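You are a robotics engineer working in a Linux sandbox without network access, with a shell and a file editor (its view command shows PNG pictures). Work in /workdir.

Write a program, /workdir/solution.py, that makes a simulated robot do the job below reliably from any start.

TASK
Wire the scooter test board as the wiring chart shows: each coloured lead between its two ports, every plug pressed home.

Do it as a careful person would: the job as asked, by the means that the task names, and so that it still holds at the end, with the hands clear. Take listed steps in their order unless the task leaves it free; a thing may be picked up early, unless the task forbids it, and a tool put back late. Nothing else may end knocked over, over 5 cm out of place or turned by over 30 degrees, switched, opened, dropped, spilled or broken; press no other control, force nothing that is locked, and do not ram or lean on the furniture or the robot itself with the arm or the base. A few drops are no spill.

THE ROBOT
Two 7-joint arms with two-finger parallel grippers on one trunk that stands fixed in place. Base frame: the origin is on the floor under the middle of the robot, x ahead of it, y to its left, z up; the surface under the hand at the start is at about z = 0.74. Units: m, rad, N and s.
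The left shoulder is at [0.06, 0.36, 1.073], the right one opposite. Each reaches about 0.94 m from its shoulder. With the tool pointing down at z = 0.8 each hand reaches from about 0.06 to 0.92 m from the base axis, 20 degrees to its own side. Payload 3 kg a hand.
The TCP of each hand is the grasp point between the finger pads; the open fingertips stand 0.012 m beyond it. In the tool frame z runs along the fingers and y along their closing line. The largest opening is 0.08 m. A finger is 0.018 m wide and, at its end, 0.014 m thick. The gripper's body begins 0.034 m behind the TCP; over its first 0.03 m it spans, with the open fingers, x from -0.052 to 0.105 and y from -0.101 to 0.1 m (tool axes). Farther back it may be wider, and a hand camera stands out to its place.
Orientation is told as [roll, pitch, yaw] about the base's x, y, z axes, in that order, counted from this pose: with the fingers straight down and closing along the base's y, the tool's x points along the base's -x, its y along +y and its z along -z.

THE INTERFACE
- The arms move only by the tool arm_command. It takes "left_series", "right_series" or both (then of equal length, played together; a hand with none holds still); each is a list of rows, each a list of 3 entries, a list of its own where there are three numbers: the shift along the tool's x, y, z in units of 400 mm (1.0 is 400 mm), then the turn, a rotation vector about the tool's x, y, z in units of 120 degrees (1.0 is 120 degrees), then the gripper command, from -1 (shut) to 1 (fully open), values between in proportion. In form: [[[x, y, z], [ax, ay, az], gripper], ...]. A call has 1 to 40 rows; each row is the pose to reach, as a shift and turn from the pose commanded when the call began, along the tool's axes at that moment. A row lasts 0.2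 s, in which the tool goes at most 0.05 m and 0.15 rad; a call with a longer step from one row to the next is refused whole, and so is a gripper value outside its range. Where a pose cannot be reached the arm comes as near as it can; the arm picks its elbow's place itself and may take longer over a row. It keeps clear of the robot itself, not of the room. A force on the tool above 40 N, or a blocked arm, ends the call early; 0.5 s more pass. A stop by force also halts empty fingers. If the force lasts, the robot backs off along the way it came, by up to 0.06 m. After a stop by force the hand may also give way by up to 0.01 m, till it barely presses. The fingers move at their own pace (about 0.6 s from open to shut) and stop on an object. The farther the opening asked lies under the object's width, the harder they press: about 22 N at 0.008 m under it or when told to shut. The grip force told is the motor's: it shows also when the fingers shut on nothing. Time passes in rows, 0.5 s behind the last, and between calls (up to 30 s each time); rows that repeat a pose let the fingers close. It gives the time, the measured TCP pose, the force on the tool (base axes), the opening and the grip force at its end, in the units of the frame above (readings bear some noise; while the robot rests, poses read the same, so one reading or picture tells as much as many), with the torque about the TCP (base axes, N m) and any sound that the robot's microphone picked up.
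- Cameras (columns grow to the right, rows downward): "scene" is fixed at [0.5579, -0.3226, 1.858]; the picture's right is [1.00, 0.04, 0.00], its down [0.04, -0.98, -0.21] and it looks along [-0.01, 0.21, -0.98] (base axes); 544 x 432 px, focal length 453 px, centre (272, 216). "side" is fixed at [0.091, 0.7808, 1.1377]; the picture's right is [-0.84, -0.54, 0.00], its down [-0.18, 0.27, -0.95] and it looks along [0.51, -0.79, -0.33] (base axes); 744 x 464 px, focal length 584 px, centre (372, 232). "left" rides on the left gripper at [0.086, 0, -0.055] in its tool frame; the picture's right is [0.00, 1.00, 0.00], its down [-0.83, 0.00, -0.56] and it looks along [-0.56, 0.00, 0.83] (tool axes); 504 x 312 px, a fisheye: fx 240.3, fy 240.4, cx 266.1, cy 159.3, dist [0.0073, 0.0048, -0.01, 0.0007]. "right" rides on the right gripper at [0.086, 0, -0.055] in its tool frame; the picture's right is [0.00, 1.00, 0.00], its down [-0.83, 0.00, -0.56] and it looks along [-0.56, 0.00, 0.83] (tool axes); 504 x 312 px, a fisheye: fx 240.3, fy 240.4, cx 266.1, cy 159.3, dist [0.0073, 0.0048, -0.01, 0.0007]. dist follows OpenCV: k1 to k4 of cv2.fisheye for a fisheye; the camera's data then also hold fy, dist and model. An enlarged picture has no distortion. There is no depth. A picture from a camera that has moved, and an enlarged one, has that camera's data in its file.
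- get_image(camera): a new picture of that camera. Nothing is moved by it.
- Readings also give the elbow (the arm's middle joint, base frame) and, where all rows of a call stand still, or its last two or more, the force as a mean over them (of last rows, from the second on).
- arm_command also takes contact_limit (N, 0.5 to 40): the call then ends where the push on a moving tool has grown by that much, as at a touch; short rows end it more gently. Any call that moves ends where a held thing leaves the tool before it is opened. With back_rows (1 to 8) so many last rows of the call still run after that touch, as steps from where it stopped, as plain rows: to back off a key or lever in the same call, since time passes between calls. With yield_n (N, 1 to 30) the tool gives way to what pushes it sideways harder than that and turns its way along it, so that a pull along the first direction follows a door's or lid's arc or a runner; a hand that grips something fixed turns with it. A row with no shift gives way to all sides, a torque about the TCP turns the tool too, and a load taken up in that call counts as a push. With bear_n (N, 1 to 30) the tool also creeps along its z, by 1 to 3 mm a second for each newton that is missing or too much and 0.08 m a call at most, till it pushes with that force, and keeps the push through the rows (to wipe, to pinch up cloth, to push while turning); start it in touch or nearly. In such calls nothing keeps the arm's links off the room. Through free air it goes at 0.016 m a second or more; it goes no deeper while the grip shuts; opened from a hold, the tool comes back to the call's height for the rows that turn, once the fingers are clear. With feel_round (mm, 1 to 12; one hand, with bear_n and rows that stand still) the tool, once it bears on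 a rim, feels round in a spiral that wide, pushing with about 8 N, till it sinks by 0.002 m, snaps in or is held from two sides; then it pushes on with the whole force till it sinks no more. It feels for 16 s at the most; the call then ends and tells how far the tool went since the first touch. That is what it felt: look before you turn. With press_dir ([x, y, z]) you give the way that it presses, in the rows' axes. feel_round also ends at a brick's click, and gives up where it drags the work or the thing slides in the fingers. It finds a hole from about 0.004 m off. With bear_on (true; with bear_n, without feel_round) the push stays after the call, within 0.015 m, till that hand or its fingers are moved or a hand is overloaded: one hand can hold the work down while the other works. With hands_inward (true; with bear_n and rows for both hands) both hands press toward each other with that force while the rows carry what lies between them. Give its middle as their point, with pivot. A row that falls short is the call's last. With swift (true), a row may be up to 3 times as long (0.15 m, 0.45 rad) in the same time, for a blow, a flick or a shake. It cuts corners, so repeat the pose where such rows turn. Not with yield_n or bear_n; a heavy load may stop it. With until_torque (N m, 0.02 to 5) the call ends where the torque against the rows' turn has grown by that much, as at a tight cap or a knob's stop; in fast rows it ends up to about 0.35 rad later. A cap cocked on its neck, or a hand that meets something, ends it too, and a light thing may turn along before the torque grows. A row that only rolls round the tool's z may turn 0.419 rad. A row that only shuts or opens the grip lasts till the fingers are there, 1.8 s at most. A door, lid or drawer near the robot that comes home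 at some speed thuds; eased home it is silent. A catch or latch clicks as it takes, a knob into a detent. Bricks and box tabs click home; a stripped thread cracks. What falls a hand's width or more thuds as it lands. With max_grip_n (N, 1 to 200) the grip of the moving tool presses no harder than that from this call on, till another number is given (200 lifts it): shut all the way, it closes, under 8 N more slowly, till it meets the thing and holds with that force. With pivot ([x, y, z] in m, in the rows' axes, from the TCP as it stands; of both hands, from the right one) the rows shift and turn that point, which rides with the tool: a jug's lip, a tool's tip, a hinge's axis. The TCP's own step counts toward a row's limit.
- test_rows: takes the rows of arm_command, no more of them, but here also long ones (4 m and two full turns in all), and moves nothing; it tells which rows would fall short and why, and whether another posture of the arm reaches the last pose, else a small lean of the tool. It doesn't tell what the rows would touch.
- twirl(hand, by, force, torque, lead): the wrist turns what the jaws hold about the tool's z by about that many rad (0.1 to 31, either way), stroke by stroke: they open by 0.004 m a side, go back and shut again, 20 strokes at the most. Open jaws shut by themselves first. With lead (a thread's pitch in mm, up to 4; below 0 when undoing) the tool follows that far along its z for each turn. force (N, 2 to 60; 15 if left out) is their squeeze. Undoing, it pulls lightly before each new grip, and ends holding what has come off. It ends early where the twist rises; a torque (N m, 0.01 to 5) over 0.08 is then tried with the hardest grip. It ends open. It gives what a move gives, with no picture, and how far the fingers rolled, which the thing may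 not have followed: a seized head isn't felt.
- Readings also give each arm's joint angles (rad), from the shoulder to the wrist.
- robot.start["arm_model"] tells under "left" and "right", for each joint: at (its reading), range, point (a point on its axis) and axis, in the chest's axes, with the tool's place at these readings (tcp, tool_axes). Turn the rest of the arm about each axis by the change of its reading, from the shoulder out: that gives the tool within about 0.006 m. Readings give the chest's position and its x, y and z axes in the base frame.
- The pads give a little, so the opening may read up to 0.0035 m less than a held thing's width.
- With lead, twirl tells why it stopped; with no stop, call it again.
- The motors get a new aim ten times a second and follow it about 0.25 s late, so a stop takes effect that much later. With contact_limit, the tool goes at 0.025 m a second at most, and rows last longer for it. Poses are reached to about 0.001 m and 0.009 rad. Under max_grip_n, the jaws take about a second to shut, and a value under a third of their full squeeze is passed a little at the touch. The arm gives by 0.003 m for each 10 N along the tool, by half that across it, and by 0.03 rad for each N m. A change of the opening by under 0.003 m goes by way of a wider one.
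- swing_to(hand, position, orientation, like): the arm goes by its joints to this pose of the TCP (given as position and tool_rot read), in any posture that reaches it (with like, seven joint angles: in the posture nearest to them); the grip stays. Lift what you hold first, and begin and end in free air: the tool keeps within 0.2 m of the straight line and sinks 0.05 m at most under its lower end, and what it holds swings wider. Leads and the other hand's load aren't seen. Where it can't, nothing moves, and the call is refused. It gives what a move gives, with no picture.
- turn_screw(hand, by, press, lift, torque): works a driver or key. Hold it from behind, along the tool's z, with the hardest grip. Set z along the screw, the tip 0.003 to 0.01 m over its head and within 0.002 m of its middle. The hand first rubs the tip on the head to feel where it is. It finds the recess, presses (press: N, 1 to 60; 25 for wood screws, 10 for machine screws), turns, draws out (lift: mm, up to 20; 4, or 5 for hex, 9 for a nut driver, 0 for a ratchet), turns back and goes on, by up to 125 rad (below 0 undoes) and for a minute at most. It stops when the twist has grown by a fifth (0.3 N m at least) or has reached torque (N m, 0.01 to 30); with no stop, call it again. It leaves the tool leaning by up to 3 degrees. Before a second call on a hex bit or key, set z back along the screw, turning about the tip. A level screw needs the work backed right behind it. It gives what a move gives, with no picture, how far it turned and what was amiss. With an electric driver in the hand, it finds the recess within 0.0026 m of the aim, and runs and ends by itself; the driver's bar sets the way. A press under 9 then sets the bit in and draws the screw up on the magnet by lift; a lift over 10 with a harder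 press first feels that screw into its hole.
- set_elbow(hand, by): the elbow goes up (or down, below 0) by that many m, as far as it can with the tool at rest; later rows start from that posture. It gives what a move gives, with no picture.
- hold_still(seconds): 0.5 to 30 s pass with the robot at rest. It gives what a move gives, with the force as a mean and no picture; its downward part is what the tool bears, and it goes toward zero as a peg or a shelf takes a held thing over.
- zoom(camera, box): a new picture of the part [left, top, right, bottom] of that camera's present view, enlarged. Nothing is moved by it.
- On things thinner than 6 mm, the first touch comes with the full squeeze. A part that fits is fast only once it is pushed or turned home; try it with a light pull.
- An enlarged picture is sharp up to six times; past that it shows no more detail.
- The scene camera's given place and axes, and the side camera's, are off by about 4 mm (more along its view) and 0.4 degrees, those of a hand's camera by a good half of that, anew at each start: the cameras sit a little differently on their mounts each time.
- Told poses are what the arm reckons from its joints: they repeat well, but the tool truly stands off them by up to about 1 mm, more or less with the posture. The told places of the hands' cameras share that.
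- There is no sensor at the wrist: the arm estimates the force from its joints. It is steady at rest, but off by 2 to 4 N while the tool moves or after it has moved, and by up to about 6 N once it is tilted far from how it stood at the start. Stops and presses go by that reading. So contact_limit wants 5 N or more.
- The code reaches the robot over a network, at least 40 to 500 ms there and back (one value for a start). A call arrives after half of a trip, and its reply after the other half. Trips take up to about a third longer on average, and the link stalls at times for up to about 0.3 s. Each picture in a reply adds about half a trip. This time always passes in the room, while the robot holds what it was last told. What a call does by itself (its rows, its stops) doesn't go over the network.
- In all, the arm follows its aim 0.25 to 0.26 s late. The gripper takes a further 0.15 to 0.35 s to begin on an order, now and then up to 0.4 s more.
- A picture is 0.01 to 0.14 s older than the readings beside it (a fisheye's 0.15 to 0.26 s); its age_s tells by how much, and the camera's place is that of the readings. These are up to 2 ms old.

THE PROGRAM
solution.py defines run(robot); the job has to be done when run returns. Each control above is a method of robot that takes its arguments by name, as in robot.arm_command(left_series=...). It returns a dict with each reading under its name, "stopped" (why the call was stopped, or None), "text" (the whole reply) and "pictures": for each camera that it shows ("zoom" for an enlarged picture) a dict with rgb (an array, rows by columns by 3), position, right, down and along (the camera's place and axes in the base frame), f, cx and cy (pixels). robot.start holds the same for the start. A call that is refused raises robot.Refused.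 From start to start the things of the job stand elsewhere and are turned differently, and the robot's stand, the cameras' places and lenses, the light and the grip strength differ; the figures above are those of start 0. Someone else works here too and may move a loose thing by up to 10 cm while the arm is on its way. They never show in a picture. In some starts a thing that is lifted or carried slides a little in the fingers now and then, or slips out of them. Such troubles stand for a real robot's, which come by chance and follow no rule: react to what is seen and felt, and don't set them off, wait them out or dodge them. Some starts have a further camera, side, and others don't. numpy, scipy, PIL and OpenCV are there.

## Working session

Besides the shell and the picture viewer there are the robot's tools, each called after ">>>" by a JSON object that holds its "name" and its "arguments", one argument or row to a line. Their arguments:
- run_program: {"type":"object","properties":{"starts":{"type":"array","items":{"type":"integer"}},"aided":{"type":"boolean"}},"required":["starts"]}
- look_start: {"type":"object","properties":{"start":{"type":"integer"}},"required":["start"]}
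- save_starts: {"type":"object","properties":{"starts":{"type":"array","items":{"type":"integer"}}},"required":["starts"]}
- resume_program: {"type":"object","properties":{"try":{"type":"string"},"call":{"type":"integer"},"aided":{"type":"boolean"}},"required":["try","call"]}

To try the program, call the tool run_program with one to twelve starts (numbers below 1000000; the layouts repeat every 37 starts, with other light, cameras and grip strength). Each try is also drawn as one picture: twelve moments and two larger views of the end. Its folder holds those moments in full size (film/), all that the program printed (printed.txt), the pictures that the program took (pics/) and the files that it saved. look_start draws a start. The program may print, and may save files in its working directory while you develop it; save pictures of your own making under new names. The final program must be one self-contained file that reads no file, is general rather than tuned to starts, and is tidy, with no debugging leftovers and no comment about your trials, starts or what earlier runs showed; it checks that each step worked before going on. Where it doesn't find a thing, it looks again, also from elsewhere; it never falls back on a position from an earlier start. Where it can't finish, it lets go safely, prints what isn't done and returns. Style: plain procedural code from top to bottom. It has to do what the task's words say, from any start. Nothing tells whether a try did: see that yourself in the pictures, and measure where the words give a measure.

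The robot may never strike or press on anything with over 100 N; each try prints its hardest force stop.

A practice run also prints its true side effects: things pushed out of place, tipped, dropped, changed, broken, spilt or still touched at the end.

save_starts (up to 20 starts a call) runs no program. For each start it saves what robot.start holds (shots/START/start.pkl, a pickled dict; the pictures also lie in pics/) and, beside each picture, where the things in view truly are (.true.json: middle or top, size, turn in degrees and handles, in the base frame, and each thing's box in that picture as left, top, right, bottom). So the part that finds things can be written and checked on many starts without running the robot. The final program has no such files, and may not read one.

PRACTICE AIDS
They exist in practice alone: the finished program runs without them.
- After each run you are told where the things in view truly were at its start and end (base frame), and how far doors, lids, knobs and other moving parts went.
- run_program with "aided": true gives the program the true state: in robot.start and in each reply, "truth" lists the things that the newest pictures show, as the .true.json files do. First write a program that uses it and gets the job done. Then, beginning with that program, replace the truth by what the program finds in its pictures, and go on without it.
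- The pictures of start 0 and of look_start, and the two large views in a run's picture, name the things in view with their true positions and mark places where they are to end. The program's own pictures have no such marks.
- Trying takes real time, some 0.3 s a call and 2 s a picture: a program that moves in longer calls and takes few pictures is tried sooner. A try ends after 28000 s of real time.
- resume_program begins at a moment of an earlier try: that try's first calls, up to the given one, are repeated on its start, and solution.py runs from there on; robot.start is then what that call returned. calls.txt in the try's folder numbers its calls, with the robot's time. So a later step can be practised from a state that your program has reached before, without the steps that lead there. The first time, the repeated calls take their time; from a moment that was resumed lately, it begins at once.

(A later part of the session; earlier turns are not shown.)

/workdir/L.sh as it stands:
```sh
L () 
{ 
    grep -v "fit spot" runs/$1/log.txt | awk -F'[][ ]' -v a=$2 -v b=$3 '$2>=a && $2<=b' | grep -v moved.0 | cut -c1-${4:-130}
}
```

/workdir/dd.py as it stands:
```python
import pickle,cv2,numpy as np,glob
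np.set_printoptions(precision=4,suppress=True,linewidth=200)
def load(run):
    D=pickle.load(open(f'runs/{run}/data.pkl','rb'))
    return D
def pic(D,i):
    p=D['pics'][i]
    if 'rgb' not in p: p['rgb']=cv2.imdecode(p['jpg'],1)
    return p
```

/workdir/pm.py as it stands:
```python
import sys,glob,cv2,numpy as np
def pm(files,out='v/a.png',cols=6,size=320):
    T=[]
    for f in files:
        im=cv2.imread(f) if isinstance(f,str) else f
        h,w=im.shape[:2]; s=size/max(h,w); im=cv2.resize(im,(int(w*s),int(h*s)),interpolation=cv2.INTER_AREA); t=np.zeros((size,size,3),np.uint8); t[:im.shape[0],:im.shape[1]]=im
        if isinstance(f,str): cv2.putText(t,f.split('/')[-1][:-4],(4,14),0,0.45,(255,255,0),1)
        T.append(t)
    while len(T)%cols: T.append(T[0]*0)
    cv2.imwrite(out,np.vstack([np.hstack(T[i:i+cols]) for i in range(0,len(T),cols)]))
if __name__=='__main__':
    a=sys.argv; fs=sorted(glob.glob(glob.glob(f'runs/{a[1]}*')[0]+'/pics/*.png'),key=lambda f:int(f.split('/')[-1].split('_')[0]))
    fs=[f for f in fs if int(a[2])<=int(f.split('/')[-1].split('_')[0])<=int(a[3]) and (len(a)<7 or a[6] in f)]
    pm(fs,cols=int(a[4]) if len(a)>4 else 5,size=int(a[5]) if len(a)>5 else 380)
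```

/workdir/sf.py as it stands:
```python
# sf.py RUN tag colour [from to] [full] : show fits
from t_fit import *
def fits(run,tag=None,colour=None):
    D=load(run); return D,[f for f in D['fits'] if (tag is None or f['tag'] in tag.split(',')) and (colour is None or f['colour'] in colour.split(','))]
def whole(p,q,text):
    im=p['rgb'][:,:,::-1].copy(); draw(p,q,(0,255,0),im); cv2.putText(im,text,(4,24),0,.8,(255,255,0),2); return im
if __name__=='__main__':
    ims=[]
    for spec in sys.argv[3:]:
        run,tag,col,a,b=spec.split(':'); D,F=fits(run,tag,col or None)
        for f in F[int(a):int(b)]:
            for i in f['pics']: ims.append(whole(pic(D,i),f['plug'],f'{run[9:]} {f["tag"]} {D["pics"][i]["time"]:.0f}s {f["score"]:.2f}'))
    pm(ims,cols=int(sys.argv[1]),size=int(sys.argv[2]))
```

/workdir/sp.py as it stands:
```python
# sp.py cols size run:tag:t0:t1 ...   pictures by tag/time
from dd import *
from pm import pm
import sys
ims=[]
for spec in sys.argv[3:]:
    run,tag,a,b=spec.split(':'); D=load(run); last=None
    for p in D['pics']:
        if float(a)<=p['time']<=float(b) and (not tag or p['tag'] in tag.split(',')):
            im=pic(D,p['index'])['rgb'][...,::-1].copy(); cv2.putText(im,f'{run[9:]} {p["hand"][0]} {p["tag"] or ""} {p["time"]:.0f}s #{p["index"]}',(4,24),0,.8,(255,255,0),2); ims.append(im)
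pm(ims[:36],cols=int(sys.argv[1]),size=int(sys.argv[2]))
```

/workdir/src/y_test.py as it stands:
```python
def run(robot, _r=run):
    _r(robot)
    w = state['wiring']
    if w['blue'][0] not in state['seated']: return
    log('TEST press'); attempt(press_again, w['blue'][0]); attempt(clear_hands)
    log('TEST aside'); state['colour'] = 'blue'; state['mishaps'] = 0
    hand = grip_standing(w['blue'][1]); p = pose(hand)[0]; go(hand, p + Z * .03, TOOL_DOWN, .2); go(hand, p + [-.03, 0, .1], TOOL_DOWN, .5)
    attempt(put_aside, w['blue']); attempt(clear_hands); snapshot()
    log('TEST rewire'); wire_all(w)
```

```bash
cd /workdir; for s in 37 56 57; do echo == $s; grep -E "MISHAP|real time|swing|TEST|drag|grasp|hanging|leant|reach|heard|press|40 N|fit hang|fit seated" runs/014_start$s/log.txt | cut -c1-120; done | head -120; python3 sp.py 6 300 014_start37:survey:60:999 014_start56:survey:60:999 014_start57:survey:60:999
```

```text
== 37
[40 66s 124r] grasp orange left 0.14 [-0.0166  0.2354 -0.0115] None (0.243, np.float64(90.0)) 0.013
[47 80s 154r] drag 1.35 [-0.0761  0.2985 -0.0115]
[54 89s 193r] grasp orange left 0.01 [-0.1468  0.3081 -0.0092] 10 None 0.022
[78 130s 330r] fit hang orange 1.33 [1.27 1.41] moved [  0.1 -12.   -0.4] 1 deg err 1.6
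[79 130s 334r] fit hang2 orange 1.38 [1.34 1.46] moved [ 0.8 -0.4  0. ] 2 deg err 2.0
[79 130s 334r] hanging [ 0.0014 -0.0124  0.0001] [ 0.0371  0.0295 -0.9989]
[110 186s 487r] swing [-0.103, -0.531, -0.009, 2.56, 0.0, 1.114, -0.108]
[115 189s 501r] grasp blue right 0.41 [-0.0213 -0.4057 -0.0115] None (0.231, np.float64(90.0)) 0.013
[122 202s 526r] drag 0.42 [-0.0647 -0.3912 -0.0115]
[129 211s 549r] grasp blue right 0.00 [-0.1491 -0.3859 -0.0092] 10 None 0.022
[153 251s 649r] fit hang blue 1.46 [1.57 1.39] moved [ 7.7 11.1 -0.6] 2 deg 
[154 251s 652r] fit hang2 blue 1.47 [1.57 1.39] moved [-0.5 -0.8  0.2] 1 deg 
[154 251s 652r] hanging [ 0.0049  0.0118 -0.002 ] [-0.0433 -0.05   -0.9978]
[194 317s 878r] fit seated blue 0.96 [1.11 1.05] moved [ 1.2  0.8 -2. ] 2 deg 
[199 325s 901r] fit seated orange 0.90 [1.09 0.96] moved [ 1.8  1.  -0. ] 0 deg err 2.1
[199 325s 902r] fit seated orange 0.96 [1.09 1.11] moved [ 2.1  1.5 -0.5] 1 deg err 2.1
[199 325s 902r] fit seated blue 0.91 [1.03 1.1 ] moved [ 2.9  2.6 -0.5] 3 deg 
[200 327s 908r] TEST press
[200 327s 908r] press again 3
[209 347s 983r] TEST aside
[214 358s 1032r]     None ['heard: pop'] ('right', [0.603, -0.0901, 0.8197], [0.1, 0.6, -0.5], 0.012, [0.358, 0.553, 0.1
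[216 362s 1047r]     None ['heard: thud'] ('right', [0.5724, -0.089, 0.89], [0.1, 1.2, 1.7], 0.0499, [0.367, 0.349, 0.12
[222 373s 1085r]     None ['heard: pop'] ('right', [0.6016, -0.0018, 0.8136], [1.4, 1.0, -0.2], 0.012, [0.471, 0.667, 0.
[230 393s 1186r] TEST rewire
[234 395s 1202r] grasp blue right 3.47 [-0.098  -0.339  -0.0085] 10 None 0.022
[260 440s 1363r] fit hang blue 1.15 [1.34 1.1 ] moved [-0.9 -1.5  0.5] 25 deg 
[261 440s 1369r] fit hang2 blue 1.25 [1.35 1.14] moved [0.2 0.1 0.1] 0 deg 
[261 440s 1369r] hanging [ 0.0337 -0.0255  0.0245] [-0.0948  0.5803 -0.8089]
[292 501s 1588r] swing [0.106, -0.515, 0.148, 2.543, 0.08, 1.107, 0.201]
[293 506s 1597r] swing [-0.106, -0.534, -0.005, 2.564, -0.003, 1.11, -0.11]
[295 506s 1600r] real time 1599.6451394557953
== 56
[40 63s 116r] grasp orange left 0.00 [-0.1437  0.2591 -0.0092] 10 None 0.022
[66 104s 254r] fit hang orange 1.36 [1.48 1.3 ] moved [ 6.  -8.4 -0.8] 2 deg err 1.5
[67 104s 257r] fit hang2 orange 1.46 [1.46 1.46] moved [ 0.2 -0.1  0.3] 0 deg err 1.3
[67 104s 257r] hanging [ 0.0005 -0.0125 -0.001 ] [ 0.0336  0.0376 -0.9987]
[105 163s 462r] grasp blue right 1.02 [ 0.0047 -0.4272 -0.0115] None (0.20099999999999998, np.float64(90.0)) 0.013
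[112 176s 483r] drag 0.29 [ 0.0095 -0.3923 -0.0115]
[119 184s 510r] grasp blue right 0.33 [-0.0269 -0.398  -0.0115] None (0.23700000000000002, np.float64(90.0)) 0.013
[125 196s 529r]     stopped in row 1 (right hand): the force on the tool passed its limit at 40 N (the readings are from
[126 198s 533r] drag 0.22 [-0.0409 -0.3832 -0.0115]
[133 206s 557r] grasp blue right 0.02 [-0.1171 -0.3926 -0.0089] 10 None 0.022
[157 244s 667r] fit hang blue 1.14 [1.26 1.09] moved [5.  5.6 0.4] 1 deg 
[158 244s 671r] fit hang2 blue 1.29 [1.23 1.38] moved [-0.6 -1.2  0. ] 1 deg 
[158 244s 671r] hanging [0.0004 0.0072 0.0042] [ 0.0279 -0.0144 -0.9995]
[191 301s 877r] swing [-0.068, -0.222, 0.164, 2.279, 0.045, 1.082, 0.07]
[192 302s 881r] swing [-0.126, -0.225, 0.138, 2.285, 0.033, 1.082, -0.003]
[199 310s 906r] swing [-0.077, -0.222, 0.175, 2.278, 0.038, 1.086, 0.075]
[199 310s 907r] fit seated blue 1.03 [1.14 1.11] moved [ 0.3  0.2 -1.4] 2 deg 
[204 318s 929r] fit seated orange 0.88 [0.99 1.03] moved [ 1.6  0.5 -3.4] 1 deg err 3.9
[204 318s 929r] fit seated orange 0.92 [1.06 1.07] moved [ 2.   1.5 -2.4] 2 deg err 3.1
[204 318s 930r] fit seated blue 0.91 [1.09 1.05] moved [ 2.   2.6 -3.8] 1 deg 
[205 320s 936r] TEST press
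[205 320s 936r] press again 3
[214 338s 1006r] TEST aside
[219 350s 1047r]     None ['heard: pop'] ('right', [0.7014, -0.0392, 0.8189], [-0.4, -2.3, -1.4], 0.0118, [0.216, 0.867,
[223 357s 1078r]     None ['heard: thud'] ('left', [0.701, 0.05, 0.9839], [0.4, 1.4, -2.0], 0.0211, [0.257, 0.6, 0.251, 
[227 366s 1110r]     None ['heard: pop'] ('left', [0.702, 0.0486, 0.814], [0.4, 0.5, -2.0], 0.012, [0.272, 0.852, 0.223,
[235 385s 1197r] TEST rewire
[241 390s 1219r] grasp blue left 0.89 [ 0.1271  0.3951 -0.0092] 10 None 0.022
[257 425s 1326r] fit hang blue 1.20 [1.33 1.1 ] moved [ 0.5 -1.4  0.2] 4 deg 
[258 425s 1331r] fit hang2 blue 1.25 [1.12 1.39] moved [ 0.1 -0.2 -0.2] 1 deg 
[258 425s 1331r] hanging [ 0.0169 -0.0016  0.0117] [-0.7373 -0.0557 -0.6732]
[281 462s 1475r] fit hang blue 1.02 [1.03 1.23] moved [-23.  -25.1  -1.3] 34 deg 
[282 462s 1481r] fit hang2 blue 1.17 [1.02 1.34] moved [-0.4 -0.5  0.1] 1 deg 
[282 462s 1481r] hanging [ 0.0073 -0.0471  0.0261] [-0.0488 -0.6462 -0.7616]
[299 489s 1595r] MISHAP blue the plug does not sit well across the fingers
[303 495s 1611r]     None ['heard: thud'] ('right', [0.7025, -0.1104, 0.9092], [-1.2, -1.7, 1.0], 0.0497, [0.384, 0.611,
[309 508s 1642r]     None ['heard: pop'] ('left', [0.7015, 0.0498, 0.8137], [1.2, 0.5, -1.7], 0.012, [0.099, 0.897, 0.44
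[318 522s 1717r] fit hang blue 1.13 [1.15 1.28] moved [-32.7 -29.2  -2.6] 15 deg 
[319 522s 1723r] fit hang2 blue 1.23 [1.12 1.42] moved [-1.3 -1.3  0.1] 0 deg 
[319 522s 1723r] hanging [ 0.014  -0.0642  0.024 ] [-0.4497  0.016  -0.8931]
[350 582s 1968r] swing [-0.117, -0.225, 0.129, 2.283, 0.035, 1.084, -0.007]
[352 582s 1971r] real time 1970.949266910553
== 57
[42 62s 108r] grasp orange left 0.01 [-0.1436  0.2353 -0.0093] 10 None 0.022
[66 102s 238r] fit hang orange 1.17 [1.14 1.31] moved [  1.6 -13.5  -2. ] 2 deg err 1.7
[67 102s 244r] fit hang2 orange 1.29 [1.26 1.35] moved [-0.4  0.7 -0.2] 1 deg err 1.9
[67 102s 244r] hanging [ 0.0018 -0.0128 -0.0017] [ 0.0307  0.0462 -0.9985]
[102 161s 441r] swing [-0.105, -0.532, -0.005, 2.562, -0.003, 1.112, -0.11]
[107 164s 454r] grasp blue right 1.78 [-0.0375 -0.4217 -0.0115] None (0.243, np.float64(90.0)) 0.033
[114 178s 475r] drag 0.44 [-0.0613 -0.39   -0.0115]
[121 189s 507r] grasp blue right 0.01 [-0.1352 -0.3885 -0.0082] 10 None 0.022
[145 227s 604r] fit hang blue 1.18 [1.19 1.29] moved [ 6.6 11.9 -1.5] 4 deg 
[146 227s 607r] fit hang2 blue 1.27 [1.17 1.38] moved [-0.5 -0.7  0.2] 1 deg 
[146 227s 607r] hanging [ 0.0074  0.0103 -0.0008] [-0.0423 -0.0748 -0.9963]
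[183 289s 791r] fit seated blue 0.91 [1.15 0.97] moved [ 2.2  0.2 -2.3] 2 deg 
[188 296s 807r] fit seated orange 0.92 [0.96 0.89] moved [ 0. -0. -1.] 0 deg err 1.6
[188 296s 807r] fit seated orange 0.94 [0.95 0.98] moved [ 0.2  0.  -1.4] 0 deg err 1.7
[188 296s 808r] fit seated blue 0.93 [1.01 1.05] moved [ 0.8  0.5 -3.8] 1 deg 
[189 299s 813r] TEST press
[189 299s 813r] press again 3
[198 319s 886r] TEST aside
[203 330s 932r]     None ['heard: pop'] ('right', [0.6024, -0.0889, 0.8193], [-2.0, 0.7, -0.6], 0.0114, [0.119, 0.586, 0
[205 333s 949r]     None ['heard: thud'] ('right', [0.5718, -0.0894, 0.8888], [-1.9, -0.6, -1.0], 0.0505, [0.079, 0.379,
[211 344s 997r]     None ['heard: pop'] ('right', [0.6023, -0.0005, 0.814], [-2.3, 0.5, -1.1], 0.0118, [0.251, 0.703, 0.
[219 364s 1100r] TEST rewire
[223 367s 1116r] grasp blue right 0.45 [ 0.1163 -0.3813 -0.0091] 10 None 0.022
[248 412s 1271r] fit hang blue 1.03 [1.13 1.12] moved [1.9 0.  2.8] 34 deg 
[249 412s 1275r] fit hang2 blue 1.13 [1.14 1.16] moved [-0.5 -0.8  0.5] 0 deg 
[249 412s 1275r] hanging [ 0.0263 -0.0007  0.027 ] [-0.5319  0.5475 -0.646 ]
[283 471s 1504r] swing [0.108, -0.517, 0.145, 2.545, 0.079, 1.11, 0.197]
[284 477s 1515r] swing [-0.098, -0.529, -0.012, 2.559, -0.005, 1.114, -0.101]
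[286 477s 1518r] real time 1517.6580152511597
```

View /workdir/v/a.png

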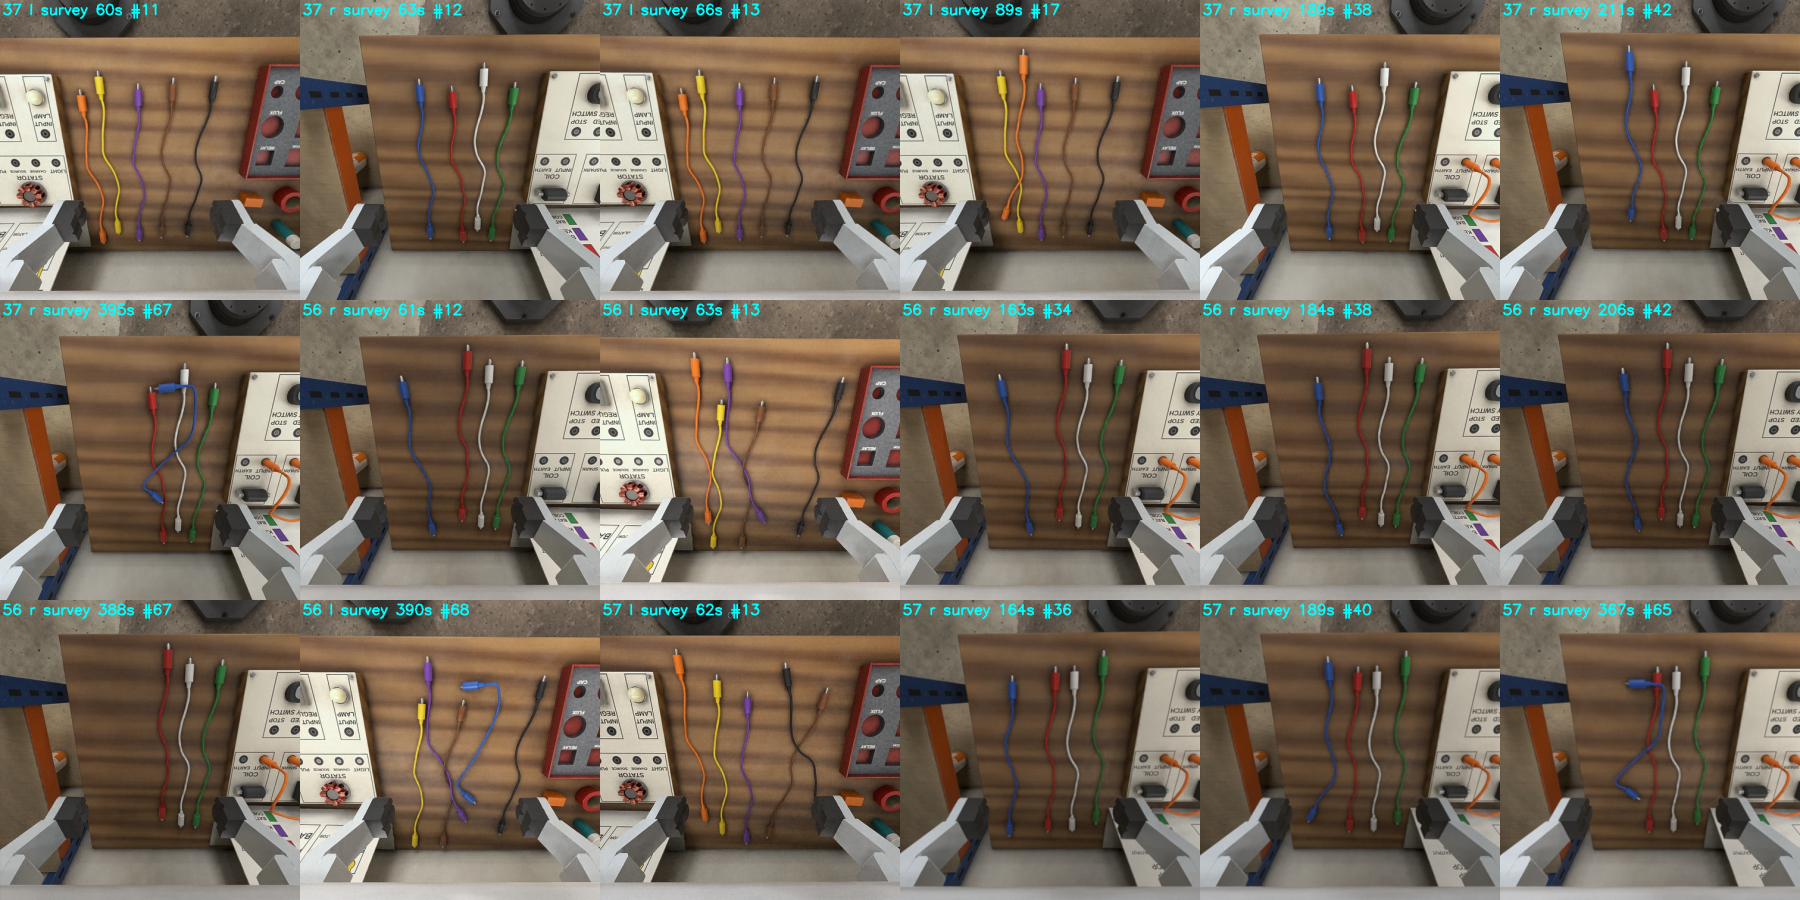

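```bash
cd /workdir; . L.sh; L 014_start56 119 127 260; L 014_start56 282 300 140; grep -h "down" runs/014_*/log.txt | cut -c1-70; grep -h "in hand" runs/014_*/log.txt | awk '{print $(NF-2)}' | sort -n | tr '\n' ' '; python3 sf.py 5 330 014_start56:hang2:blue:2:3 014_start56:cross:blue:3:4
```

```text
[119 184s 509r] spot blue 2.07 1.16 28.2 43 [ 0.2161 -0.3733 -0.0176]
[119 184s 509r] plug cost inf
[119 184s 510r] pinch cost 0.33
[119 184s 510r] grasp blue right 0.33 [-0.0269 -0.398  -0.0115] None (0.23700000000000002, np.float64(90.0)) 0.013
[121 189s 516r] cable blue 0.92 [-0.0003  0.001   0.    ]
[124 195s 526r] down -0.0007 [0.1, -0.8, 5.7]
[125 196s 529r]     stopped in row 1 (right hand): the force on the tool passed its limit at 40 N (the readings are from after the [] ('right', [0.6493, -0.4177, 0.7521], [-0.9, -1.8, 1.3], 0.0113, [0.042, 0.681, -0.129, 2.011, 0.18, 0.459, -0.522])
[126 198s 533r] drag 0.22 [-0.0409 -0.3832 -0.0115]
[282 462s 1481r] fit hang2 blue 1.17 [1.02 1.34] moved [-0.4 -0.5  0.1] 1 deg 
[282 462s 1481r] hanging [ 0.0073 -0.0471  0.0261] [-0.0488 -0.6462 -0.7616]
[285 468s 1504r] in hand right [0.1154 3.9772] 103.8 deg 0.0118
[285 468s 1504r] step blue {'left': 'along', 'right': 'cross'} [3, 5]
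[288 473s 1528r] fit along blue 0.68 [0.84 0.61] moved [-0.4  0.6 -0.2] 1 deg 
[288 473s 1528r] in hand left [ 0.4654 26.3191] 0.8 deg 0.012
[289 473s 1532r] socket 3 [0.2916 0.1067]
[292 479s 1554r] insert 3 [ 0.7542 -0.3819 -0.8825] [-2.2, 1.5, 16.4] snap
[294 483s 1569r] step blue {'left': None, 'right': 'cross'} [5]
[299 489s 1595r] fit cross blue 0.71 [0.85 1.03 0.69] moved [ 0.  -0.2  2.7] 34 deg 
[299 489s 1595r] in hand right [-1.768   2.0356] 138.1 deg 0.0118
[299 489s 1595r] MISHAP blue the plug does not sit well across the fingers
[45 78s 146r] down -0.0001 [-0.6, -0.7, 1.1]
[59 100s 212r] down -0.0004 [0.6, -0.2, 1.1]
[120 200s 520r] down -0.0003 [0.6, 0.0, 3.3]
[134 222s 562r] down -0.0000 [0.8, 0.5, 2.4]
[239 409s 1230r] down 0.0002 [-0.1, 0.2, 4.2]
[45 74s 135r] down -0.0004 [1.5, 2.0, -1.0]
[110 174s 478r] down -0.0006 [0.2, -1.9, -0.4]
[124 195s 526r] down -0.0007 [0.1, -0.8, 5.7]
[138 216s 569r] down -0.0004 [0.8, -1.2, -0.1]
[246 404s 1243r] down -0.0002 [0.4, 0.5, -2.1]
[47 74s 129r] down 0.0005 [0.8, 0.2, -0.6]
[112 176s 470r] down -0.0004 [-2.3, 0.7, 0.6]
[126 200s 524r] down -0.0001 [-1.3, 0.9, 1.2]
[228 380s 1144r] down 0.0004 [-1.7, 0.6, 0.1]
-7.6 -1.2 -1.1 -0.3 -0.2 -0.2 -0.2 -0.2 -0.1 -0.1 -0.1 -0.1 -0.1 -0.0 -0.0 -0.0 -0.0 0.0 0.0 0.0 0.0 0.0 0.1 0.1 0.1 0.1 0.1 0.1 0.3 0.3 0.3 0.3 0.7 0.8 0.8 1.0 1.1 1.1 1.2 1.3 2.1 2.1 2.2 2.5 2.7 3.3 4.1 92.3 93.8 93.8 93.8 98.2 99.0 99.2 99.3 99.4 99.7 99.7 99.8 99.9 100.0 100.0 100.1 100.1 100.2 100.2 100.3 100.4 100.7 100.8 101.7 102.3 102.9 103.3 103.7 103.8 103.8 103.9 104.0 104.0 104.1 104.1 104.1 104.2 128.1 138.1 
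```

View /workdir/v/a.png

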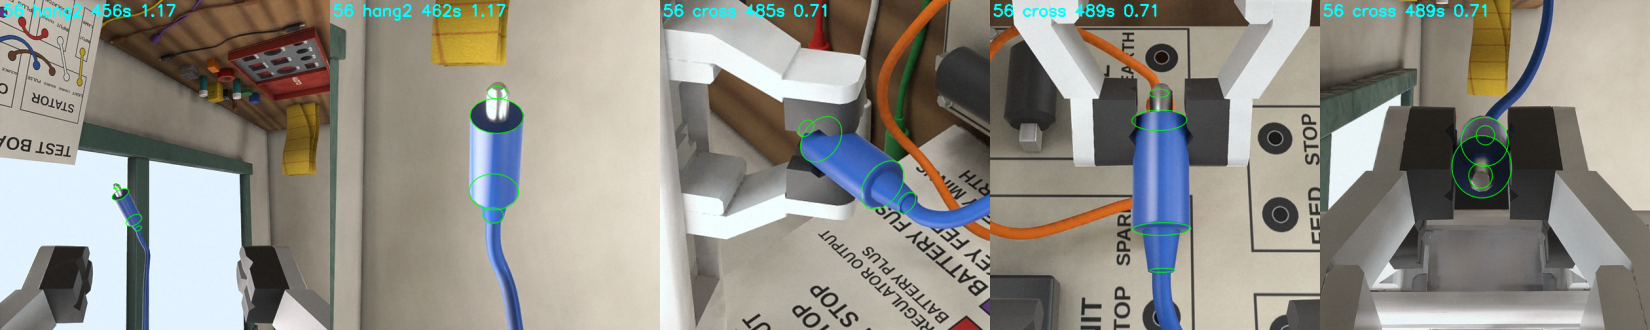

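```bash
cd /workdir; ls; ls src; wc -l src/*.py; cat build.sh; cat src/a_base.py
```

```text
L.sh
ba.py
ba0.pkl
boards.pkl
build.sh
dd.py
dev
gb.py
k2.py
k3.py
kin.py
last.sh
mont.py
o1.py
pics
pm.py
runs
sf.py
shots
solution.py
sp.py
src
st.py
start0
t_a.py
t_avg.py
t_b.py
t_c.py
t_col.py
t_fit.py
t_h.py
t_h2.py
t_i.py
t_p.py
t_s.py
t_t.py
t_w.py
tp.sh
util.py
v
a_base.py
b_board.py
c_plug.py
c_truth.py
d_flow.py
d_pick.py
e_flow.py
x_survey.py
y_test.py
z_debug.py
  297 src/a_base.py
  141 src/b_board.py
  208 src/c_plug.py
   34 src/c_truth.py
  239 src/d_flow.py
  263 src/d_pick.py
  437 src/e_flow.py
   21 src/x_survey.py
    9 src/y_test.py
   49 src/z_debug.py
 1698 total
#!/bin/bash
# build.sh 'ONLY=...;SNAP=1' parts...
cd /workdir; o="$1"; shift
(for p in "$@"; do cat src/$p.py; done; cat src/z_debug.py; echo "ONLY=None;SNAP=0;$o") > solution.py; python3 -c "import solution"
"""Wire the scooter test board as its chart shows.

A plug lies flat and has to go in upright, so each one passes from hand to hand: one hand holds it
across its fingers, the other takes it along its fingers and presses it home. The second plug of a
lead is caught while it hangs from the first. Lengths are in m and angles in degrees.
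"""
import itertools

import cv2
import numpy as np
from scipy.optimize import least_squares, linear_sum_assignment
from scipy.spatial.transform import Rotation

HANDS = ('left', 'right')
OTHER = {'left': 'right', 'right': 'left'}
SIDE = {'left': 1, 'right': -1}
X, Y, Z = np.eye(3)
TOOL_DOWN = np.diag([-1.0, 1.0, -1.0])
CAMERA_AT = np.array([0.086, 0.0, -0.055])
FINGERTIP = 0.012
SHOULDER = {hand: np.array([0.06, SIDE[hand] * 0.36, 1.073]) for hand in HANDS}
EASY_POSTURE = [0, -0.4, 0, 2.4, 0, 1.1, 0]

# The board's ports from its middle, x away from the robot: the back row, then the front row.
PORTS = np.array([(27, y, 0) for y in (180.5, 143.5, 106.5, 69.5, 18.5, -18.5, -55.5, -92.5, -143.5, -180.5)]
                 + [(-27, y, 0) for y in (172.5, 111.5, 74.5, 25.5, -11.5, -48.5, -100.5, -137.5)]) / 1000
BOARD_HEIGHT = 0.024
BOARD_TINT = np.array([1.04, 1.0, 0.91])

# A plug's pose is its shoulder (where the pin leaves the body) and the way that the pin points.
PIN, PIN_RADIUS, BODY, BODY_RADIUS = 0.009, 0.0024, 0.026, 0.0065
# Stretches of its outline, on the pin, the body and the sleeve: place from the shoulder, radius, length.
PROFILE = np.array([(t, 2.4, 3.5) for t in (5.3, 1.8)] + [(-t, 6.5, 3.25) for t in np.arange(1.6, 26, 3.25)]
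                   + [(-28.5, 4.0, 4.5), (-33, 3.3, 4.5)]) / 1000
COLOURS = {'yellow': (190, 170, 45), 'orange': (200, 105, 45), 'red': (150, 42, 42), 'brown': (100, 68, 48),
           'green': (42, 110, 58), 'blue': (42, 72, 155), 'purple': (95, 62, 135), 'black': (46, 46, 46),
           'white': (200, 200, 195)}
# Spots where a plug has its colour, and spots beside it where it has not: place, offset to the side, weight.
COLOUR_SPOTS = np.array([(t / 1000, side * offset / 1000, weight) for side in (1, -1) for t, offset, weight in (
    (-2, 4.5, 0.1), (-10, 4.5, 0.1), (-17, 4.5, 0.1), (-24, 4.5, 0.1), (-31, 1.5, 0.1),
    (5, 1, -0.07), (-3, 8.5, -0.05), (-13, 8.5, -0.05), (-23, 8.5, -0.05), (-32, 6.5, -0.05))])
CABLE, CABLE_STEP = 0.255, 0.006
PLUG_OPENING, EASY_GRASP = 0.022, 1.5
HOLD_WIDTHS = {'along': (0.01, 0.0145), 'cross': (0.01, 0.0145), 'cable': (0.0012, 0.0055)}

# What stands about the board, in its frame: x from and to, y from and to, and top.
OBSTACLES = [(-0.122, 0.122, -0.202, 0.202, 0),         # the board
             (-0.108, -0.072, 0.158, 0.19, 0.021),      # its lamp
             (-0.12, -0.068, -0.06, 0.123, 0.022),      # regulator and battery
             (-0.112, -0.068, -0.142, -0.098, 0.02),    # key switch
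             (0.068, 0.122, -0.2, 0.16, 0.03),          # stator, CDI unit and coil
             (0.13, 1, -0.235, 0.21, 0.06), (0.155, 1, -0.235, 0.21, 0.3),      # the chart
             (0.265, 1, -1, 1, 1),                                              # the wall
             (-0.11, -0.03, -1, -0.5, 1), (-1, 1, -1, -0.53, 1),                # the rack
             (-0.16, 0.07, 0.525, 1, 0.012), (0.07, 1, 0.515, 1, 0.04)]         # trays and tools
# Points on a hand and its wrist, in the tool frame.
HAND_POINTS = np.array([(x, y, -0.034) for x in (-0.021, 0.021) for y in np.linspace(-0.1, 0.1, 15)]
                       + [(x, y, -0.055) for x in (-0.032, 0.032) for y in np.linspace(-0.1, 0.1, 9)]
                       + [(x, y, z) for x, z in ((-0.052, -0.043), (0.091, -0.047), (0.105, -0.067)) for y in (-0.025, 0, 0.025)]
                       + [(0.06 * np.cos(a), 0.06 * np.sin(a), -0.11) for a in np.arange(8) * np.pi / 4])
LYING_SCORE, HANGING_SCORE, HELD_SCORE, SEATED_SCORE = 0.85, 0.6, 0.45, 0.3
EDGE_FLOOR, COLOUR_WEIGHT, SMOOTH_WEIGHT, PRIOR = 0.12, 0.4, 0.5, 0.03

state = {}


# ---------------------------------------------------------------- geometry

def unit(v):
    return v / np.linalg.norm(v, axis=-1, keepdims=True)


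def turn(axis, degrees):
    return Rotation.from_rotvec(np.radians(degrees) * np.asarray(axis)).as_matrix()


def frame(z, x):
    """Axes with the given z, and their x as near as may be to the given one."""
    z = unit(z)
    x = unit(x - z * (x @ z))
    return np.column_stack([x, np.cross(z, x), z])


def tool(hand, lean=0, twist=0):
    """Fingers leaning toward the other hand; twist 90 has the camera above them, -90 below."""
    return turn(X, -SIDE[hand] * lean) @ turn(Z, SIDE[hand] * twist) @ TOOL_DOWN


def on_board(point):
    """From the board's frame to the base frame."""
    return state['board'] + np.asarray(point) @ state['board_axes'].T


def from_board(point):
    return (np.asarray(point) - state['board']) @ state['board_axes']


def ground(points):
    """The height of whatever stands under the points."""
    x, y, _ = np.moveaxis(from_board(points), -1, 0)
    plugs = [(px - 0.011, px + 0.011, py - 0.011, py + 0.011, 0.04) for px, py, _ in PORTS[list(state['seated'])]]
    tops = [np.where((x0 < x) & (x < x1) & (y0 < y) & (y < y1), top, -BOARD_HEIGHT) for x0, x1, y0, y1, top in OBSTACLES + plugs]
    return state['board'][2] + np.max(tops, 0)


# ---------------------------------------------------------------- motion

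def pose(hand):
    reply = state['reply']
    return (np.array(reply[hand + '_position']),
            Rotation.from_euler('xyz', reply[hand + '_tool_rot']).as_matrix() @ TOOL_DOWN)


def width(hand):
    return state['reply'][hand + '_width']


def to_numbers(hand, position, axes):
    """A pose as position, lean and twist, with the twist inside the wrist's range."""
    lean = np.cross(-Z, axes[:, 2])
    lean *= np.arctan2(np.linalg.norm(lean), -axes[2, 2]) / (np.linalg.norm(lean) + 1e-12)
    twist = Rotation.from_matrix(Rotation.from_rotvec(-lean).as_matrix() @ axes @ TOOL_DOWN).as_rotvec()[2]
    if twist * SIDE[hand] > np.radians(140):
        twist -= 2 * np.pi * SIDE[hand]
    return np.r_[position, lean[:2], twist]


def to_poses(numbers):
    zero = np.zeros(len(numbers))
    lean = Rotation.from_rotvec(np.c_[numbers[:, 3:5], zero])
    return numbers[:, :3], lean * Rotation.from_rotvec(np.c_[zero, zero, numbers[:, 5]]) * Rotation.from_matrix(TOOL_DOWN)


def rows_for(hand, positions, rotations):
    position, axes = pose(hand)
    shifts = (positions - position) @ axes / 0.4
    turns = (Rotation.from_matrix(axes.T) * rotations).as_rotvec() / np.radians(120)
    grip = float(np.clip(state['opening'][hand] / 0.04 - 1, -1, 1))
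    return [[s.tolist(), t.tolist(), grip] for s, t in zip(shifts, turns)]


def plan(ways, pace):
    """Poses, a row apart and easing in and out, along each hand's list of waypoints."""
    knots = {h: np.array([to_numbers(h, *p) for p in [pose(h)] + way]) for h, way in ways.items()}

    def sample(hand, share):
        at = np.linspace(0, 1, len(knots[hand]))
        return to_poses(np.column_stack([np.interp(share, at, column) for column in knots[hand].T]))

    share = np.linspace(0, 1, 121)
    steps = np.full(120, 1e-6)
    for hand in ways:
        positions, rotations = sample(hand, share)
        steps = np.maximum(steps, np.linalg.norm(np.diff(positions, axis=0), axis=1) / 0.045)
        steps = np.maximum(steps, (rotations[:-1].inv() * rotations[1:]).magnitude() / 0.135)
    length = np.r_[0, np.cumsum(steps)] / pace
    count = int(np.ceil(length[-1] + 1.5)) if length[-1] > 0.3 else 1
    speed = np.minimum(1, np.minimum(np.arange(count) + 1, count - np.arange(count)) / 2.5)
    share = np.interp(np.cumsum(speed) / speed.sum() * length[-1], length, share)
    return {hand: sample(hand, share) for hand in ways}


def command(**arguments):
    reply = state['reply'] = state['robot'].arm_command(**arguments)
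    log_call(arguments, reply)  #D
    return reply


def move(ways, pace=1.0, **options):
    """Take the hands through their waypoints together. Raises RuntimeError if they are stopped."""
    path = plan(ways, pace)
    count = len(next(iter(path.values()))[0])
    for first in range(0, count, 40):
        part = slice(first, first + 40)
        reply = command(**{h + '_series': rows_for(h, p[part], r[part]) for h, (p, r) in path.items()}, **options)
        if reply['stopped']:
            raise RuntimeError('a move was stopped: ' + str(reply['stopped']))
        for hand, kind in state['hold'].items():
            if kind and width(hand) < HOLD_WIDTHS[kind][0]:
                raise RuntimeError(f'the {hand} hand has lost its hold')


def go(hand, position, axes=None, pace=1.0, **options):
    move({hand: [(position, pose(hand)[1] if axes is None else axes)]}, pace, **options)


def go_exactly(hand, position, axes, pace=1.0):
    """Go there, and take out what is left of the error."""
    for _ in range(3):
        go(hand, position, axes, pace)
        now, now_axes = pose(hand)
        if np.linalg.norm(now - position) < 0.0008 and np.abs(now_axes - axes).max() < 0.015:
            return
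    if np.linalg.norm(now - position) > 0.003:
        raise RuntimeError(f'the {hand} hand does not reach its aim')


def push(hand, position, force, speed):
    """Go straight toward the position until the hand meets that force."""
    start, axes = pose(hand)
    count = min(int(np.linalg.norm(position - start) / (0.2 * speed)) + 1, 39)
    rows = rows_for(hand, np.linspace(start, position, count + 1)[1:], Rotation.from_matrix([axes] * count))
    return command(**{hand + '_series': rows + rows[-1:]}, contact_limit=force)


def rest_pose(hand):
    return on_board([-0.14, SIDE[hand] * 0.33, 0.32]), TOOL_DOWN


def rest(*hands):
    """Take empty hands out of the way, and bring an elbow that has wandered back up."""
    move({hand: [rest_pose(hand)] for hand in hands})
    for hand in hands:
        if max(abs(state['reply'][hand + '_joint angles'][joint]) for joint in (2, 4)) > 0.25:
            try:
                state['reply'] = state['robot'].swing_to(hand=hand, position=rest_pose(hand)[0].tolist(),
                                                         orientation=[0, 0, 0], like=EASY_POSTURE)
                log_call({hand + '_series': 0}, state['reply']); log('swing', state['reply'][hand + '_joint angles'])  #D
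            except state['robot'].Refused:
                pass


def set_fingers(hand, opening):
    state['opening'][hand] = opening
    row = [[0, 0, 0], [0, 0, 0], float(np.clip(opening / 0.04 - 1, -1, 1))]
    command(**{hand + '_series': [row, row]})


# ---------------------------------------------------------------- cameras

def project(picture, points):
    d = (np.asarray(points) - picture['position']) @ picture['axes']
    x, y, z = d[..., 0], d[..., 1], d[..., 2]
    if picture.get('model') == 'fisheye':
        radius = np.hypot(x, y) + 1e-12
        angle = np.arctan2(radius, z)
        scale = angle * np.polyval(np.r_[picture['dist'][::-1], 1], angle ** 2) / radius
    else:
        scale = 1 / np.maximum(z, 1e-3)
    return np.stack([picture['cx'] + picture['f'] * x * scale, picture['cy'] + picture['f'] * y * scale], -1)


def sight(picture, pixels):
    """The directions in which the pixels of an enlarged picture look."""
    flat = (np.asarray(pixels, float) - [picture['cx'], picture['cy']]) / picture['f']
    return unit(np.concatenate([flat, np.ones_like(flat[..., :1])], -1) @ picture['axes'].T)


def on_level(picture, pixels, height):
    rays = sight(picture, pixels)
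    return picture['position'] + rays * (height - picture['position'][2]) / rays[..., 2:]


def remount(picture, error):
    """The picture with its camera shifted, turned and scaled by the seven numbers of its mounting error."""
    axes = np.column_stack([picture['right'], picture['down'], picture['along']])
    return dict(picture, position=picture['position'] + axes @ error[:3], f=picture['f'] * (1 + error[6]),
                axes=axes @ Rotation.from_rotvec(error[3:6]).as_matrix())


def sample_at(image, pixels):
    pixels = pixels.astype(np.float32)
    return cv2.remap(image, pixels[..., 0], pixels[..., 1], cv2.INTER_LINEAR, borderMode=cv2.BORDER_REPLICATE)


def grid(corner, along_rows, along_columns, rows, columns):
    return corner + np.arange(rows)[:, None, None] * along_rows + np.arange(columns)[None, :, None] * along_columns


def enlarge(hand, box):
    reply = state['robot'].zoom(camera=hand, box=[int(v) for v in box])
    picture = dict(remount(reply['pictures']['zoom'], state['mount'][hand]), hand=hand)
    picture['rgb'] = np.clip(picture['rgb'] * state['balance'][hand], 0, 255).astype(np.uint8)
    log_picture(picture, reply)  #D
    return picture


def look_at(hand, point, size):
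    """An enlarged picture from the hand's camera, about `size` wide at the point."""
    lens = state['lens'][hand]
    position, axes = pose(hand)
    camera = dict(lens, position=position + axes @ CAMERA_AT, axes=axes @ lens['axes'])
    height, breadth = lens['rgb'].shape[:2]
    half = np.clip(size / 2 * lens['f'] / np.linalg.norm(point - camera['position']), 36, height / 2 - 1)
    column, row = np.clip(project(camera, point), half, [breadth - half, height - half])
    return enlarge(hand, [column - half, row - half, column + half, row + half])


def shrunk(picture, scale):
    return dict(picture, rgb=cv2.resize(picture['rgb'], None, fx=scale, fy=scale, interpolation=cv2.INTER_AREA),
                **{key: picture[key] * scale for key in ('f', 'cx', 'cy')})


def viewpoint(hand, point, axes, distance):
    """The pose with these axes from which the hand's camera has the point in its middle."""
    return point - axes @ (state['lens'][hand]['axes'][:, 2] * distance + CAMERA_AT), axes
```

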